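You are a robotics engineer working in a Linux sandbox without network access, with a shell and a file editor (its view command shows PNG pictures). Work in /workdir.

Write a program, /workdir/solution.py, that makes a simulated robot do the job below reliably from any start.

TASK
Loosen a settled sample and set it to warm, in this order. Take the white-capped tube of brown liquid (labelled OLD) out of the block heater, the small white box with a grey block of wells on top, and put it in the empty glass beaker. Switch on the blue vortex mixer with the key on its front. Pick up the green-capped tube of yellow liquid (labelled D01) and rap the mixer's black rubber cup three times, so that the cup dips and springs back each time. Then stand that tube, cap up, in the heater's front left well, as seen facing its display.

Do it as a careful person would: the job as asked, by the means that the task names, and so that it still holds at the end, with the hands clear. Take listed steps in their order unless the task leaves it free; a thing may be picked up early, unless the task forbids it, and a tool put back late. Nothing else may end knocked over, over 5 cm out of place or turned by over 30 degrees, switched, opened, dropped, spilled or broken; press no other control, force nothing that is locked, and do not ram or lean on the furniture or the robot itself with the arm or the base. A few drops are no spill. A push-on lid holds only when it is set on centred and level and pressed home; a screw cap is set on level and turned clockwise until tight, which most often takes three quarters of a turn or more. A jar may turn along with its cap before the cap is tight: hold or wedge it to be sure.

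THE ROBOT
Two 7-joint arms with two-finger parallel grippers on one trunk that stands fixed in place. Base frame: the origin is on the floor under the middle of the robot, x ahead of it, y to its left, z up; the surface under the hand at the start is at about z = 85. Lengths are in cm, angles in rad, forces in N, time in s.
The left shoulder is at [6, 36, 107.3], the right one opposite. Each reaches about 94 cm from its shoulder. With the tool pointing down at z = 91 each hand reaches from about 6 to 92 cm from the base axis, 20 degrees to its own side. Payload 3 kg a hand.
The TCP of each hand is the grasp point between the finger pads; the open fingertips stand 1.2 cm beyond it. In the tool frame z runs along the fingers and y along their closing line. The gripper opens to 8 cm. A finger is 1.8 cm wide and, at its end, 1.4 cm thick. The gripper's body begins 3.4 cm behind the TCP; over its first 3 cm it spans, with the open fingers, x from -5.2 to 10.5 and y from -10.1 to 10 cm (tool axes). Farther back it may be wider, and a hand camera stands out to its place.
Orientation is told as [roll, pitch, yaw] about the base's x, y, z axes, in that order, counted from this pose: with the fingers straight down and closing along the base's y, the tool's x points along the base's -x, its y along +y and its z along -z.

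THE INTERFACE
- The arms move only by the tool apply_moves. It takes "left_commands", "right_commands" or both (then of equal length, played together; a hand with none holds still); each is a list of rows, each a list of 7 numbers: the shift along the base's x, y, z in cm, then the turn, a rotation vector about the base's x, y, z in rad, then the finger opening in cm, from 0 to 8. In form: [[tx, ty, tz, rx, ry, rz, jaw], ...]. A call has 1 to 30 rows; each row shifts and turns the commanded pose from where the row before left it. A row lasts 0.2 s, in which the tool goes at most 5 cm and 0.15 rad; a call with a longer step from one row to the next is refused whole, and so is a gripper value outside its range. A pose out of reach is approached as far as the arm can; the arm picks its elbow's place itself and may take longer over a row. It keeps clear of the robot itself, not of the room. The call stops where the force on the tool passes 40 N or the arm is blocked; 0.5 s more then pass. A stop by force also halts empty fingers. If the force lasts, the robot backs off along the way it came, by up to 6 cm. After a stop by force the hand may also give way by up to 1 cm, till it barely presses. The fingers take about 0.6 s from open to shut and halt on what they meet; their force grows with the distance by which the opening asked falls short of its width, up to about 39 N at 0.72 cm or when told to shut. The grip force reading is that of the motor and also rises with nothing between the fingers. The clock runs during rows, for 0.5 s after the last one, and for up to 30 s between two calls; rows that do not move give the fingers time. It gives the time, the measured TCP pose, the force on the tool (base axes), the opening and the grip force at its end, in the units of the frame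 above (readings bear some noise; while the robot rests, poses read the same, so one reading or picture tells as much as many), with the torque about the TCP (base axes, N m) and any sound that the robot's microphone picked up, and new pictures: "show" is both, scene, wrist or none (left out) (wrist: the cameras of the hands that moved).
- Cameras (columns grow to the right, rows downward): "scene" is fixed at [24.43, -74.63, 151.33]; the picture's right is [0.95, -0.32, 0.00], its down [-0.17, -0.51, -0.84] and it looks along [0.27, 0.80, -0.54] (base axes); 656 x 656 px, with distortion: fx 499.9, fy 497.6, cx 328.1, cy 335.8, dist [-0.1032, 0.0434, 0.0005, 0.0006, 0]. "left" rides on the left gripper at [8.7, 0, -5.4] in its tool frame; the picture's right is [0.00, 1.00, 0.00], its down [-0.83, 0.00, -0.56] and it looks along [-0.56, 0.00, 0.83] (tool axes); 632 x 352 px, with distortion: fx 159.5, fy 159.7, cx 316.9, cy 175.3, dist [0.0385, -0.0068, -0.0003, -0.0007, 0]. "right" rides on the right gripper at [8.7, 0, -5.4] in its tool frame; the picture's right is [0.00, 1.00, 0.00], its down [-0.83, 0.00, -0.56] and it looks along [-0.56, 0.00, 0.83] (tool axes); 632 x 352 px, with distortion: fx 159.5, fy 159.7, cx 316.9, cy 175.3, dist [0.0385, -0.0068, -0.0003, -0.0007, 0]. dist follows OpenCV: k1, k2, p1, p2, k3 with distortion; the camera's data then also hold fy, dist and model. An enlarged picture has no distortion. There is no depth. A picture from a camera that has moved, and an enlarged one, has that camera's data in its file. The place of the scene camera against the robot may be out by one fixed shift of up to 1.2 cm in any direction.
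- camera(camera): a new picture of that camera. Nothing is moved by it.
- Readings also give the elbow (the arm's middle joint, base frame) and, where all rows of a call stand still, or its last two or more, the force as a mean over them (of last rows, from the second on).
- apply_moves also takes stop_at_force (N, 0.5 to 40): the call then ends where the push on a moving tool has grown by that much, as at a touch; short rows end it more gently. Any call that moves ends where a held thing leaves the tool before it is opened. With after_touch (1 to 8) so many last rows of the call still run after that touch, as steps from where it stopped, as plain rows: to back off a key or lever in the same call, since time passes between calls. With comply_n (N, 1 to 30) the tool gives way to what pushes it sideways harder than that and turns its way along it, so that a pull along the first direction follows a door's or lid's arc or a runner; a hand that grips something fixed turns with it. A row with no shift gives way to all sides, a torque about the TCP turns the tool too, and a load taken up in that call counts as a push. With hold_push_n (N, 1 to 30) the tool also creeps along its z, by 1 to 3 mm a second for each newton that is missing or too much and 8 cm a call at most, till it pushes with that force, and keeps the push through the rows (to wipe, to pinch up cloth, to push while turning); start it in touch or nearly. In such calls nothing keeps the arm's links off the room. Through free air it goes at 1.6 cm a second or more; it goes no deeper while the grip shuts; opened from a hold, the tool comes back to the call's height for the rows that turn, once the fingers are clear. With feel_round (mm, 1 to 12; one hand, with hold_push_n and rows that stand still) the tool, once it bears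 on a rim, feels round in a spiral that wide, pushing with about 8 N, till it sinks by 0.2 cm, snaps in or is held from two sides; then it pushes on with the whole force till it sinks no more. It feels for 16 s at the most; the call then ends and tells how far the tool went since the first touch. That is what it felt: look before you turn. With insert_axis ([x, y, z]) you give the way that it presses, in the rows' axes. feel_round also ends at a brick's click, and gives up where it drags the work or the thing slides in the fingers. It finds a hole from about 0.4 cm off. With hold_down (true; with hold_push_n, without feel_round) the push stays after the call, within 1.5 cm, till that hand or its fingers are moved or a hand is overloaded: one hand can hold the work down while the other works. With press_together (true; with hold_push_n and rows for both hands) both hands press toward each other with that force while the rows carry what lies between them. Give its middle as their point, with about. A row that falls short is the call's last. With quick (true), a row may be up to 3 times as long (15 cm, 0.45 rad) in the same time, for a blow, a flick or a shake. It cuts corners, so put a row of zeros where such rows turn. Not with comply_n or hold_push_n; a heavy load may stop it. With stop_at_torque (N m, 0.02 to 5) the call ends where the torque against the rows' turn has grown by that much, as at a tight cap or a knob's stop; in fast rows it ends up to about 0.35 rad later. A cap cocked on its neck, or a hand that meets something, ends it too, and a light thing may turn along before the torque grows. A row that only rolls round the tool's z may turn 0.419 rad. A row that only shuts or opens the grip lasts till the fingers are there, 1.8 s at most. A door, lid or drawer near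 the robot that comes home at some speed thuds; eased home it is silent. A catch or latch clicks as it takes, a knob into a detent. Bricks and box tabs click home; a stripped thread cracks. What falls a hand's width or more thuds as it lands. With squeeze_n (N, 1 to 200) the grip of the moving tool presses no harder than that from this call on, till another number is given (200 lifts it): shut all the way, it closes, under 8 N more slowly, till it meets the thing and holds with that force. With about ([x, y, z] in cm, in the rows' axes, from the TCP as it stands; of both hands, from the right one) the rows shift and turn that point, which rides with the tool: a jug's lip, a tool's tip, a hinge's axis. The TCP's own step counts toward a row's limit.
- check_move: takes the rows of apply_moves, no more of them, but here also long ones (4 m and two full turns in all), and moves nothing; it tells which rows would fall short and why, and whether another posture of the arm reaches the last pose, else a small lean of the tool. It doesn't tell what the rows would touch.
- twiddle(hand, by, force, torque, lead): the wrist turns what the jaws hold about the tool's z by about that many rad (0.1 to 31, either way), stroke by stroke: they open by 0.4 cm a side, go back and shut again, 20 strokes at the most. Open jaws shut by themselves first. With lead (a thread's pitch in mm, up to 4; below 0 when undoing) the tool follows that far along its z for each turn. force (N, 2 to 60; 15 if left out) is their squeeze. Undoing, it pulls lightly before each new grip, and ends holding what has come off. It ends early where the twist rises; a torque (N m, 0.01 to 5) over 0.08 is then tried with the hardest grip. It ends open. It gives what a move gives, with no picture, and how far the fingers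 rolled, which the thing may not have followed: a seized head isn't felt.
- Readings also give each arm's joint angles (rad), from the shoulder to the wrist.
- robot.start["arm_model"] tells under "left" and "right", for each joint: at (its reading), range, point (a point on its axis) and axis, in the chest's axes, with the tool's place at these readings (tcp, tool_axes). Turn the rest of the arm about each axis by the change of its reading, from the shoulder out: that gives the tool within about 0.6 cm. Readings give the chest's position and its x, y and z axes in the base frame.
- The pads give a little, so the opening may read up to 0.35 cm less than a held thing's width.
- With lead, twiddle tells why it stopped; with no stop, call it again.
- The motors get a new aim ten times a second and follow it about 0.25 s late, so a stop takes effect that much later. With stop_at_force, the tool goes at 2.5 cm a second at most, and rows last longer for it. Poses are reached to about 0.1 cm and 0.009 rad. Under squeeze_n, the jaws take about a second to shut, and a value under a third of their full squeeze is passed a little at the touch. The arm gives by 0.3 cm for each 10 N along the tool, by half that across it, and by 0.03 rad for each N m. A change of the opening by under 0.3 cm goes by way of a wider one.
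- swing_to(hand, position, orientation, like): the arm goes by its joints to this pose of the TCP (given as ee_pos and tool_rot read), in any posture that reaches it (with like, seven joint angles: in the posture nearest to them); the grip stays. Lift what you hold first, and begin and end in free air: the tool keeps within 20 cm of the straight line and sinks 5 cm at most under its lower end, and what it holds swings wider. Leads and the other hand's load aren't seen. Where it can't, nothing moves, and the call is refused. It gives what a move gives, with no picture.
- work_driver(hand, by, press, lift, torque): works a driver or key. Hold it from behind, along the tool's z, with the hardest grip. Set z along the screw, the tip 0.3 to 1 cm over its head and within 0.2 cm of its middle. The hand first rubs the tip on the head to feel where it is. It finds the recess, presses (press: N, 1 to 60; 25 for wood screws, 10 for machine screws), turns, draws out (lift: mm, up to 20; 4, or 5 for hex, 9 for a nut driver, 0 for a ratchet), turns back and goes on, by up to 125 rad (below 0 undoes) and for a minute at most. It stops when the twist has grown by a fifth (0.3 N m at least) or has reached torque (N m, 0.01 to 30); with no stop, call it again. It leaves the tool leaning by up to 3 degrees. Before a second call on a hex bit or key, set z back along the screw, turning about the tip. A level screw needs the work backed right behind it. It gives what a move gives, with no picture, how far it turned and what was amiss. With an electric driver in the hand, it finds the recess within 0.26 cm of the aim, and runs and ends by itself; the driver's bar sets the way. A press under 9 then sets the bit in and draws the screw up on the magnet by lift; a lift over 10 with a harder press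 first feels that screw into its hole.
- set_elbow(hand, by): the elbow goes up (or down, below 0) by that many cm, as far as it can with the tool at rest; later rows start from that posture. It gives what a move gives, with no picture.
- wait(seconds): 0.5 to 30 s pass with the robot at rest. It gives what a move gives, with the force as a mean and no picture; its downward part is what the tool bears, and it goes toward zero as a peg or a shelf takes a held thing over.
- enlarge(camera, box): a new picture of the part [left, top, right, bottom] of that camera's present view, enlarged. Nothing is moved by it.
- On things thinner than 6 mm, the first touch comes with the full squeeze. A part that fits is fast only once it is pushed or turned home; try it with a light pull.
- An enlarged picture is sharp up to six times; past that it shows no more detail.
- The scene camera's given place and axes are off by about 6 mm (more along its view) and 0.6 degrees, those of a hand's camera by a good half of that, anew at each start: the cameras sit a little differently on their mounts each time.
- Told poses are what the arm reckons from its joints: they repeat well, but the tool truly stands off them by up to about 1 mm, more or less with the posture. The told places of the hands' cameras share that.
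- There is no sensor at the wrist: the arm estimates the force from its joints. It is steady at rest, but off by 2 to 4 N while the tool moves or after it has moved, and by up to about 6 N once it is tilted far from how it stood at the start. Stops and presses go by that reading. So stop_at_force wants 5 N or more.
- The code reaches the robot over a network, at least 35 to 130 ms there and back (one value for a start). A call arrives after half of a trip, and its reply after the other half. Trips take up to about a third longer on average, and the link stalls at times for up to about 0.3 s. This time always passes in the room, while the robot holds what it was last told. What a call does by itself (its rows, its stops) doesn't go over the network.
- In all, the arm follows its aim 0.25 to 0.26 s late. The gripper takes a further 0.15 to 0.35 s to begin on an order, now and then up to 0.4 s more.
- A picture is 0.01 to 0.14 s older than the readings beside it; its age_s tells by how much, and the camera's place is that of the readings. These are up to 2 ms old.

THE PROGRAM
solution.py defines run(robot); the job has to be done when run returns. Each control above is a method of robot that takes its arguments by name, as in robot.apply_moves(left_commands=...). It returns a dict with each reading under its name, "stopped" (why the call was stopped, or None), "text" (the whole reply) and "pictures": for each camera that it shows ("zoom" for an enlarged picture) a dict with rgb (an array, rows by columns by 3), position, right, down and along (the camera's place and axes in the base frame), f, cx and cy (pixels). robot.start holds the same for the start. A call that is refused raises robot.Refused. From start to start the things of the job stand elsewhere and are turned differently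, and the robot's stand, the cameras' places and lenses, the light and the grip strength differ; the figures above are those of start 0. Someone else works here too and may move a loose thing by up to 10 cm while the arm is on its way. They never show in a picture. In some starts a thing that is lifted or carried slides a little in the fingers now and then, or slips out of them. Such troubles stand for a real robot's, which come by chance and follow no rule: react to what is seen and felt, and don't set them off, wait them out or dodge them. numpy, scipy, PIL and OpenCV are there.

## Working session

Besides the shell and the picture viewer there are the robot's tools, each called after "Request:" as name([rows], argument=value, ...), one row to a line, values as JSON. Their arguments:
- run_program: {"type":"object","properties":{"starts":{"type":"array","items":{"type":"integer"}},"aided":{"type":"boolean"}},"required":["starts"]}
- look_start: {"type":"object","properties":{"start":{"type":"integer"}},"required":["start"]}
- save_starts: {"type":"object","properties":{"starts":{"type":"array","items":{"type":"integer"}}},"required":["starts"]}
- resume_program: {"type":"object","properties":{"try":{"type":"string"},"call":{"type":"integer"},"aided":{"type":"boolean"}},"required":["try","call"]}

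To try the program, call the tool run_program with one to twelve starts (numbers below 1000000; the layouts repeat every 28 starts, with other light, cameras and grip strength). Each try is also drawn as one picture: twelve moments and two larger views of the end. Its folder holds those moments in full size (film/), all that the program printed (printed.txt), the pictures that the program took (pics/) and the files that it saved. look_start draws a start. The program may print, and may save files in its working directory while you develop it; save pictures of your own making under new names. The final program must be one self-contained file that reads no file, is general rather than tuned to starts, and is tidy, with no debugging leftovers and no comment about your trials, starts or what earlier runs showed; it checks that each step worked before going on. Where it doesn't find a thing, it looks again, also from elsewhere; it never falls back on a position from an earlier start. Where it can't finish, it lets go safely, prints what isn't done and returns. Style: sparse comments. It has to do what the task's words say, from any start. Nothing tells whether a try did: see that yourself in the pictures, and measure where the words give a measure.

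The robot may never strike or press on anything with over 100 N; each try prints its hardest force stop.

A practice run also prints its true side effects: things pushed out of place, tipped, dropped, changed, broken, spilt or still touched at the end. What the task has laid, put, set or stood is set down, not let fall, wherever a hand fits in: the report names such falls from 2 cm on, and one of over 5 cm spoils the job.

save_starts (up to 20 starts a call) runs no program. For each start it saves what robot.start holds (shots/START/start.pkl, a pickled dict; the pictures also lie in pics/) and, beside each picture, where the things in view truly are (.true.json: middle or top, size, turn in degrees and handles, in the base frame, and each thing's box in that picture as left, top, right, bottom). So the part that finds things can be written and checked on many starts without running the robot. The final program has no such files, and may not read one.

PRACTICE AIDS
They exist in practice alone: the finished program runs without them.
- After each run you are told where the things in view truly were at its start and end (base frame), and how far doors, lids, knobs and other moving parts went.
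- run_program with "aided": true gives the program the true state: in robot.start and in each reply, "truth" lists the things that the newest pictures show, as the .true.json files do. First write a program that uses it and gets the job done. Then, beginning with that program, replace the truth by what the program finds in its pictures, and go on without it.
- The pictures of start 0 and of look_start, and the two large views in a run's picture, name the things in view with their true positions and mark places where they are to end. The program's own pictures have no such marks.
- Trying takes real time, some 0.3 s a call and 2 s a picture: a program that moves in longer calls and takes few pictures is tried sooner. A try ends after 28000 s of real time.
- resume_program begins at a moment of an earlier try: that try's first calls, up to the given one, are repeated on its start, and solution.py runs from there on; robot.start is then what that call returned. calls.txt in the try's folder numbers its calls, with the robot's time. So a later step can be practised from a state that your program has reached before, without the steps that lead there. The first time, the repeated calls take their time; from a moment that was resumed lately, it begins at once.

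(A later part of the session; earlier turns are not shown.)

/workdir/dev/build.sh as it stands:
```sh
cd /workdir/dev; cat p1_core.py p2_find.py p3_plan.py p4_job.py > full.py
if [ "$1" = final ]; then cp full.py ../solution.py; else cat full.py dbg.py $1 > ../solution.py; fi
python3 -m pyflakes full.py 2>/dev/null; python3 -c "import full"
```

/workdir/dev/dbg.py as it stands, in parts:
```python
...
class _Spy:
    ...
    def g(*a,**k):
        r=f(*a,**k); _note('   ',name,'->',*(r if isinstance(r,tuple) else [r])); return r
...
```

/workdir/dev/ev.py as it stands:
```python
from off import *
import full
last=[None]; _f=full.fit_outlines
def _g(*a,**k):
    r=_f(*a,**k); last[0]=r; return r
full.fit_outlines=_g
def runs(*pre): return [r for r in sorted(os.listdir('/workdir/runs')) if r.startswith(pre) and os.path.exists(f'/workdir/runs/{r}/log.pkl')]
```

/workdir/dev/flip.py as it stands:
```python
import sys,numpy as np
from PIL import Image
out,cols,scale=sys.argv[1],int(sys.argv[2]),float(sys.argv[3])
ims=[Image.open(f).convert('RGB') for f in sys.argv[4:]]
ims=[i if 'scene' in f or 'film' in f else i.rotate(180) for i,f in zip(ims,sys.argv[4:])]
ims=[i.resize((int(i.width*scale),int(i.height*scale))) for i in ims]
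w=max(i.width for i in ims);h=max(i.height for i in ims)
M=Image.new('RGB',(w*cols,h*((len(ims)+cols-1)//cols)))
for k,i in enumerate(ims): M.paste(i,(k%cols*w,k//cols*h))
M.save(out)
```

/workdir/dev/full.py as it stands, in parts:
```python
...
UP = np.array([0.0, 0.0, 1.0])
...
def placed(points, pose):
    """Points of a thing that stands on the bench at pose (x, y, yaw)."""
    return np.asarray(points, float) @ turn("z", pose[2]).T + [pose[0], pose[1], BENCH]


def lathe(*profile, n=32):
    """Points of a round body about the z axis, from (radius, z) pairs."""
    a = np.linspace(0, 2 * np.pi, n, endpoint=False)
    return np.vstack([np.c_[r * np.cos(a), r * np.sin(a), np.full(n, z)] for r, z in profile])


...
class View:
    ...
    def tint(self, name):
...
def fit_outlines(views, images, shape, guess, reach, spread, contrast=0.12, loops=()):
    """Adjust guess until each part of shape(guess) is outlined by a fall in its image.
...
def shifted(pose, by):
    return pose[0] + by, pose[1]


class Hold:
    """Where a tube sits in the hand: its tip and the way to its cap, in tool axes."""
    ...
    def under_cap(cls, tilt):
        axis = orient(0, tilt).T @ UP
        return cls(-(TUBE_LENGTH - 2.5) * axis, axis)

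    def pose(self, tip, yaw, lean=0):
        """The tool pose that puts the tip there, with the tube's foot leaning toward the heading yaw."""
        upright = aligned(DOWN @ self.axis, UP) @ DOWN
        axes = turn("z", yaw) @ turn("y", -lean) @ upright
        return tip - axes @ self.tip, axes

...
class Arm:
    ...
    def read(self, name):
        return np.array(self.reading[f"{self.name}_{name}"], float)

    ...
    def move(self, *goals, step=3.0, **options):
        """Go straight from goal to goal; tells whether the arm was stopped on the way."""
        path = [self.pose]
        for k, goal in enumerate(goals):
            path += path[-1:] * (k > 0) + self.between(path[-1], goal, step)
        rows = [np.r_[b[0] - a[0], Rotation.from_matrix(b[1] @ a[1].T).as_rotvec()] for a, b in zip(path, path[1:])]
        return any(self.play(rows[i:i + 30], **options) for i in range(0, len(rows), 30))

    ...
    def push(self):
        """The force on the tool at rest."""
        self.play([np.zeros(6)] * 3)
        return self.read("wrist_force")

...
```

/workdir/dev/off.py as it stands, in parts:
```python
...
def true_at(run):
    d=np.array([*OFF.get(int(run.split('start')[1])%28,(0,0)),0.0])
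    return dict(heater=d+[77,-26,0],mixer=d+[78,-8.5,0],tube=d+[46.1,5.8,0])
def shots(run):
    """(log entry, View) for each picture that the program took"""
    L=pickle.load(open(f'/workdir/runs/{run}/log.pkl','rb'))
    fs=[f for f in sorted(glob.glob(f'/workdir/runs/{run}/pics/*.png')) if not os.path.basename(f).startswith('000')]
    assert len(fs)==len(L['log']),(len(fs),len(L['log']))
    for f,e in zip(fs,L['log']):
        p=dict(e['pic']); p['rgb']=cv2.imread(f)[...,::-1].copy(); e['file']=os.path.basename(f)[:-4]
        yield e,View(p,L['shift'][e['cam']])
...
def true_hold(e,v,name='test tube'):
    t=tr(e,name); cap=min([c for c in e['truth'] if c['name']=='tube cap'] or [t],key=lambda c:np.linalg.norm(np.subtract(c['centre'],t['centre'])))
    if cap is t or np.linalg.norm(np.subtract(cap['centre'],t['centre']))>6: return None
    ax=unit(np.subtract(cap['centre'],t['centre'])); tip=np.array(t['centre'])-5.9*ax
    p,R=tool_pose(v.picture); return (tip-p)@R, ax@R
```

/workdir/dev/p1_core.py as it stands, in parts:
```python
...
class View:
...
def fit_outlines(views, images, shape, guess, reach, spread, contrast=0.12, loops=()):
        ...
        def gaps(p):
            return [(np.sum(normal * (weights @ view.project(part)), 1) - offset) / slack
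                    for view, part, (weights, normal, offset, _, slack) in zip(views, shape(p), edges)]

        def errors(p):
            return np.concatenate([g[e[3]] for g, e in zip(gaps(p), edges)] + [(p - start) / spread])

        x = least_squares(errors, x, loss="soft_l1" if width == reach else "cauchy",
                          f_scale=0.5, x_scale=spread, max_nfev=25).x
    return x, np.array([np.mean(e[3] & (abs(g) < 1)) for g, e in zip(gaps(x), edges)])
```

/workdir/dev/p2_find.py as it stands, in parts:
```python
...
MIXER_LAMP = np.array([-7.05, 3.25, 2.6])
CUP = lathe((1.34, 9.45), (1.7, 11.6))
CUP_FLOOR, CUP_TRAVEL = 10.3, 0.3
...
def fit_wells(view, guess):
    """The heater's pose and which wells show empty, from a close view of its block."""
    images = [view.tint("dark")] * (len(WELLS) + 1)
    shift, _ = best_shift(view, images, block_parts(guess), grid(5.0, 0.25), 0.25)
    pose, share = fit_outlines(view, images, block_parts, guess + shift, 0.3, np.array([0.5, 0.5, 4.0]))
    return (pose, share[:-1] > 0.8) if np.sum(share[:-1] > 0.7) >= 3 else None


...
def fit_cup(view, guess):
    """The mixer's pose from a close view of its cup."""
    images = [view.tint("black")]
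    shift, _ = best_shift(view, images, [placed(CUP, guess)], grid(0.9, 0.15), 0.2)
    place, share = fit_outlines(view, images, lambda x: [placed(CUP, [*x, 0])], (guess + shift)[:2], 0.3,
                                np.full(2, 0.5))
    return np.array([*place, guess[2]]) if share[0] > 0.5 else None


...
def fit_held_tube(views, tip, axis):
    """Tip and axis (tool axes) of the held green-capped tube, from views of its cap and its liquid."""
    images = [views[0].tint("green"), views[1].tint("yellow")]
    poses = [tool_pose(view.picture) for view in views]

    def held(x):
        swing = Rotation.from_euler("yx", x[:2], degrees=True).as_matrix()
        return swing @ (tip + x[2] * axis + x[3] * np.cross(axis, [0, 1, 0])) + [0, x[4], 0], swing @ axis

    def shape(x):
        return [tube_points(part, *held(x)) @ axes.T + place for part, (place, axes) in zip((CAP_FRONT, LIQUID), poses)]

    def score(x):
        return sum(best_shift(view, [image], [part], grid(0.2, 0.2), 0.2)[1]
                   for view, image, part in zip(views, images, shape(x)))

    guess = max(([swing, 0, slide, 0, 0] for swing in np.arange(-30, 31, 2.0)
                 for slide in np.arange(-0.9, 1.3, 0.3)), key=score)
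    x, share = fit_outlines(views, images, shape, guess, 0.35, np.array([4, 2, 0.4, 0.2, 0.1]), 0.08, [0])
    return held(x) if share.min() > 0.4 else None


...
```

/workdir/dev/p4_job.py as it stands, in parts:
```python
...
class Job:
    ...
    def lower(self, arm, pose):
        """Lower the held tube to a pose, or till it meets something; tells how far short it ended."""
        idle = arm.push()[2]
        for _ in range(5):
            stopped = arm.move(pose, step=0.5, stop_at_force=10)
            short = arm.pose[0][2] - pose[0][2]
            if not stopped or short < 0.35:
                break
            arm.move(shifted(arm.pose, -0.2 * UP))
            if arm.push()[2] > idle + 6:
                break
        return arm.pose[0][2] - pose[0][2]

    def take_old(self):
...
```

View /workdir/dev/m.png

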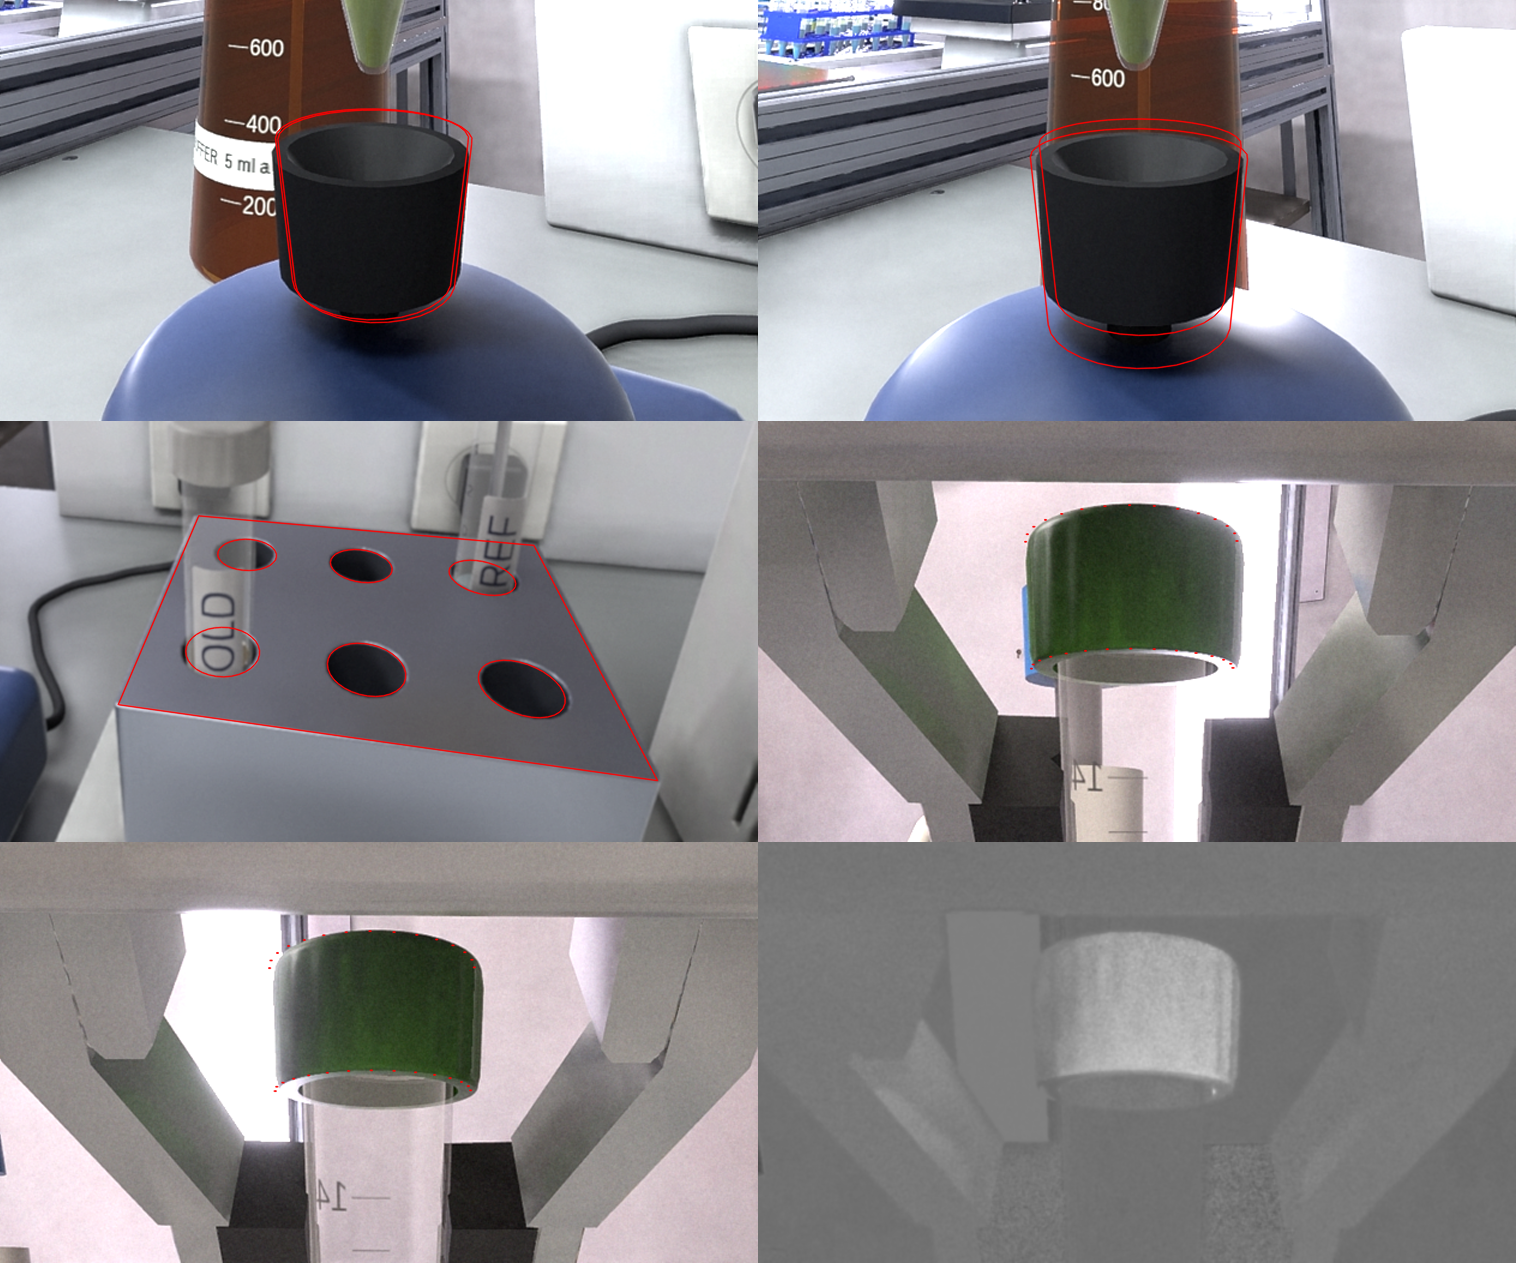

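```bash
cd /workdir/dev; grep -n -B1 "fit_held_tube" ../runs/013_start30/log.txt | head -12 | cut -c1-150; cat > v3.py <<'E'
from ev import *
r='013_start24'
e,v=[(e,v) for e,v in shots(r) if e['who'][:2]==['zoom','rap']][0]
for q in e['truth']: print({k:q[k] for k in q if k!='box'})
V=[]
for r in runs('010','012','013'):
    S=[(e,v) for e,v in shots(r) if e['who'][:2]==['zoom','rap']]
    for e,v in S[:1]+(S[1:2] if '24' in r else []): V.append((r,v))
print(len(V))
t=[true_at(r)['mixer'] for r,v in V]
for (r,v),m in zip(V,t):
    sh=lambda x:[placed(lathe((x[3]-0.35,x[6]-0.25),(x[3],x[6]),(x[4],x[5]))+x[2]*UP,[x[0],x[1],0])]
    x,s=fit_outlines(v,[v.tint('black')],sh,[m[0],m[1],0,1.55,1.65,11.5,9.75],0.3,np.array([.15,.15,.01,.2,.2,.3,.3]),0.08)
    print(r,x[:2]-m[:2],x[2:],s,v.place-[*m[:2],85])
E
python3 v3.py
```

```text
89-    fit_outlines -> [0.08, 0.22, 0.01, 0.25, 0.03] [0.65, 1.0]
90:    fit_held_tube -> [5.66, -0.0, 7.62] [-0.57, 0.0, -0.82]
--
104-    fit_outlines -> [0.0, -0.0, 0.0, 0.0, 0.0] [0.29, 0.96]
105:    fit_held_tube -> None
--
113-    fit_outlines -> [0.0, 0.0, -0.0, 0.0, 0.0] [0.29, 0.94]
114:    fit_held_tube -> None
--
122-    fit_outlines -> [0.0, 0.0, -0.0, 0.0, 0.0] [0.33, 0.96]
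123:    fit_held_tube -> None
--
{'name': 'waste tube', 'centre': [63.2, -18.8, 91.3], 'size': [1.7, 1.7, 11.8], 'yaw': -91.0, 'tilt': 0, 'foot_top_z': [85.4, 97.2]}
{'name': 'lab beaker', 'centre': [63.2, -18.6, 89.7], 'size': [7.5, 7.1, 9.5], 'yaw': -135.0, 'tilt': 0, 'foot_top_z': [85.0, 94.5]}
{'name': 'vortex mixer key', 'centre': [85.9, 6.5, 87.6], 'handles': [[85.7, 6.5, 87.6]], 'moves': 'slides', 'axis': [1.0, 0.0, 0.0], 'now': -0.0, 'shut_open': [0.0, 0.2]}
{'name': 'test tube', 'centre': [90.0, 5.0, 103.7], 'size': [1.7, 1.7, 11.8], 'yaw': -108.0, 'tilt': 20, 'foot_top_z': [97.7, 109.6]}
{'name': 'vortex cup', 'centre': [93.0, 6.5, 95.5], 'moves': 'slides', 'axis': [0.0, 0.0, -1.0], 'now': -0.0, 'shut_open': [0.0, 0.3]}
{'name': 'front left heater well', 'top': [93.0, -7.5, 92.6], 'size': [1.8, 1.8], 'yaw': -90.0}
{'name': 'tube cap', 'centre': [88.3, 4.2, 108.9], 'size': [2.2, 2.2, 1.2], 'yaw': -108.0, 'tilt': 20, 'foot_top_z': [107.8, 109.9]}
{'name': 'vortex mixer', 'centre': [93.0, 6.5, 89.5], 'size': [11.6, 14.0, 9.0], 'yaw': -90.0, 'tilt': 0, 'foot_top_z': [85.0, 94.0]}
{'name': 'stem thermometer', 'centre': [97.9, -14.5, 101.4], 'size': [4.2, 1.0, 13.2], 'yaw': -90.0, 'tilt': 6, 'foot_top_z': [94.8, 108.0]}
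{'name': 'dummy tube', 'centre': [97.6, -14.5, 98.5], 'size': [1.7, 1.7, 11.8], 'yaw': -90.0, 'tilt': 1, 'foot_top_z': [92.6, 104.4]}
{'name': 'block heater', 'centre': [92.0, -11.0, 91.7], 'size': [16.0, 20.0, 13.5], 'yaw': -90.0, 'tilt': 0, 'foot_top_z': [85.0, 98.5]}
{'name': 'tube cap', 'centre': [75.0, 20.8, 96.7], 'size': [2.2, 2.2, 1.2], 'yaw': -43.0, 'tilt': 0, 'foot_top_z': [96.1, 97.3]}
{'name': 'empty tube', 'centre': [75.0, 20.8, 91.2], 'size': [1.7, 1.7, 11.8], 'yaw': -43.0, 'tilt': 0, 'foot_top_z': [85.3, 97.1]}
{'name': 'heater key', 'centre': [81.9, -15.7, 88.8], 'handles': [[81.6, -15.7, 88.8]], 'moves': 'slides', 'axis': [1.0, 0.0, 0.0], 'now': -0.0, 'shut_open': [0.0, 0.2]}
{'name': 'tube cap', 'centre': [71.0, 24.9, 96.7], 'size': [2.2, 2.2, 1.2], 'yaw': -118.0, 'tilt': 0, 'foot_top_z': [96.1, 97.3]}
{'name': 'tube cap', 'centre': [77.0, 29.1, 96.7], 'size': [2.2, 2.2, 1.2], 'yaw': -136.0, 'tilt': 0, 'foot_top_z': [96.1, 97.3]}
12
010_start0 [-0.04  0.01] [-0.    1.51  1.73 11.46  9.7 ] [0.85] [-9.71 -3.59 23.03]
012_start21 [-0.29  0.02] [-0.    1.5   1.71 11.49  9.73] [0.98] [-9.46 -3.48 24.16]
012_start4 [ 0.03 -0.17] [ 0.    1.5   1.72 11.55  9.77] [0.9] [-9.82 -3.81 23.15]
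012_start5 [ 0. -0.] [ 0.    1.49  1.72 11.53  9.73] [0.9] [-9.46 -3.34 22.94]
013_start20 [0.07 0.01] [ 0.    1.49  1.7  11.55  9.83] [0.96] [-10.16   3.56  23.43]
013_start24 [-0.03  0.02] [-0.    1.53  1.72 11.35  9.65] [0.81] [-12.04  -5.75  15.26]
013_start24 [-0.02  0.01] [-0.    1.54  1.73 11.33  9.67] [0.71] [-10.68  -7.47  14.38]
013_start30 [-0.11 -0.02] [-0.    1.5   1.72 11.43  9.66] [0.88] [-9.2  -5.27 22.5 ]
013_start31 [-0.12  0.01] [-0.    1.49  1.72 11.47  9.67] [0.92] [-10.32  -3.89  23.71]
013_start34 [-0.02 -0.12] [-0.    1.47  1.72 11.48  9.55] [0.81] [-9.38 -3.53 22.76]
013_start36 [-0.23 -0.04] [-0.    1.49  1.72 11.45  9.69] [0.92] [-10.15  -3.43  23.8 ]
013_start42 [-0.09 -0.02] [-0.    1.51  1.72 11.43  9.66] [0.92] [-9.63 -3.42 23.2 ]
```

```bash
cd /workdir/dev; python3 - <<'E'
import re
def sub(f,a,b):
    s=open(f).read(); assert a in s,(f,a); open(f,'w').write(s.replace(a,b))
sub('p1_core.py','''        def errors(p):
            return np.concatenate([g[e[3]] for g, e in zip(gaps(p), edges)] + [(p - start) / spread])

        x = least_squares(errors, x, loss="soft_l1" if width == reach else "cauchy",
                          f_scale=0.5, x_scale=spread, max_nfev=25).x
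''','''        def errors(step):
            return np.concatenate([g[e[3]] for g, e in zip(gaps(x + step), edges)] + [(x + step - start) / spread])

        x = x + least_squares(errors, np.zeros_like(x), loss="soft_l1" if width == reach else "cauchy",
                              f_scale=0.5, x_scale=spread, max_nfev=25).x
''')
sub('p2_find.py','CUP = lathe((1.34, 9.45), (1.7, 11.6))','CUP = lathe((1.15, 9.45), (1.5, 9.7), (1.72, 11.47))')
sub('p2_find.py','''    place, share = fit_outlines(view, images, lambda x: [placed(CUP, [*x, 0])], (guess + shift)[:2], 0.3,
                                np.full(2, 0.5))
    return np.array([*place, guess[2]]) if share[0] > 0.5 else None
''','''    x, share = fit_outlines(view, images, lambda x: [placed(CUP, [*x[:2], 0]) + x[2] * UP],
                            [*(guess + shift)[:2], 0], 0.3, np.array([0.5, 0.5, 0.15]), 0.08)
    return np.array([*x[:2], guess[2]]) if share[0] > 0.45 else None
''')
sub('p2_find.py','''    return (pose, share[:-1] > 0.8) if np.sum(share[:-1] > 0.7) >= 3 else None''','''    near = np.linalg.norm((pose - guess)[:2]) < 1.5
    return (pose, share[:-1] > 0.8) if near and np.sum(share[:-1] > 0.6) >= 2 else None''')
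sub('p2_find.py','return held(x) if share.min() > 0.4 else None','return held(x) if share.min() > 0.25 and share.mean() > 0.45 else None')
sub('p4_job.py','''        idle = arm.push()[2]
        for _ in range(5):
            stopped = arm.move(pose, step=0.5, stop_at_force=10)
            short = arm.pose[0][2] - pose[0][2]
            if not stopped or short < 0.35:
                break
            arm.move(shifted(arm.pose, -0.2 * UP))
            if arm.push()[2] > idle + 6:
                break
        return arm.pose[0][2] - pose[0][2]
''','''        short = np.inf
        for _ in range(4):
            stopped = arm.move(pose, step=0.5, stop_at_force=10)
            before, short = short, arm.pose[0][2] - pose[0][2]
            if not stopped or short < 0.35 or before - short < 0.15:
                break
        return short
''')
E
sh build.sh; cat > v4.py <<'E'
from ev import *
for r in runs('010','012','013'):
    S=list(shots(r)); T=true_at(r); out=[r]
    for e,v in [(e,v) for e,v in S if e['who'][:2]==['zoom','rap']][:1]:
        f=fit_cup(v,T['mixer']+[.2,.2,0]); out+=['cup',last[0][0]-T['mixer'],last[0][1]]
    H=[(e,v) for e,v in S if 'see_hold' in e['who'][:2]]
    for (e,v),(e2,v2) in list(zip(H[::2],H[1::2]))[:2]:
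        h=true_hold(e,v); n=Hold.under_cap(5*round(np.degrees(np.arccos(-h[1][2]))/5)); f=fit_held_tube([v,v2],n.tip,n.axis); out+=['hold',f and f[0]-h[0],last[0][1]]
    print(*out)
E
python3 v4.py; python3 flip.py m.png 3 0.9 $(ls ../runs/013_start31/pics/*.png | sed -n '6,17p')
```

```text
010_start0 cup [-0.07  0.    0.02] [0.85] hold [0.13 0.05 0.01] [0.79 1.  ] hold [0.08 0.07 0.  ] [0.92 0.92]
012_start20
012_start21 cup [-0.26  0.03 -0.03] [1.] hold [ 0.11  0.23 -0.04] [0.75 1.  ] hold [ 0.23 -0.01 -0.09] [1.  0.9]
012_start24
012_start4 cup [ 0.02 -0.18  0.1 ] [0.88] hold [ 0.07 -0.24 -0.17] [0.77 1.  ] hold [ 0.01 -0.19 -0.14] [0.75 0.96]
012_start5 cup [0.02 0.   0.03] [0.9] hold [-0.09  0.01  0.01] [0.62 1.  ] hold [-0.03 -0.04  0.  ] [0.94 0.92]
012_start7
013_start20 cup [ 0.21 -0.04 -0.06] [0.98] hold [-0.12 -0.04  0.25] [0.98 0.96] hold [-0.06 -0.02  0.15] [0.98 1.  ]
013_start24 cup [-0.02  0.02 -0.11] [0.77] hold [ 0.16  0.08 -0.14] [0.9 0.6] hold [0.07 0.02 0.08] [0.73 0.6 ]
013_start30 cup [-0.14 -0.03 -0.01] [0.9] hold [ 0.03 -0.04  0.07] [0.65 1.  ] hold [0.07 0.04 0.03] [0.67 0.98]
013_start31 cup [-0.13  0.    0.01] [0.9] hold [ 0.17  0.07 -0.14] [0.83 0.94] hold [ 0.07  0.07 -0.03] [0.94 0.98]
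013_start34 cup [-0.03 -0.12  0.02] [0.9] hold [ 0.09 -0.21 -0.02] [0.81 0.98] hold [-0.03 -0.07 -0.  ] [0.94 0.9 ]
013_start36 cup [-0.2  -0.03 -0.05] [0.92] hold [0.14 0.15 0.04] [0.6 1. ] hold [ 0.11 -0.01 -0.02] [0.98 0.9 ]
013_start42 cup [-0.13 -0.03  0.01] [0.98] hold [ 0.19  0.09 -0.12] [0.81 1.  ] hold [ 0.11 -0.01 -0.01] [0.92 1.  ]
013_start7
```

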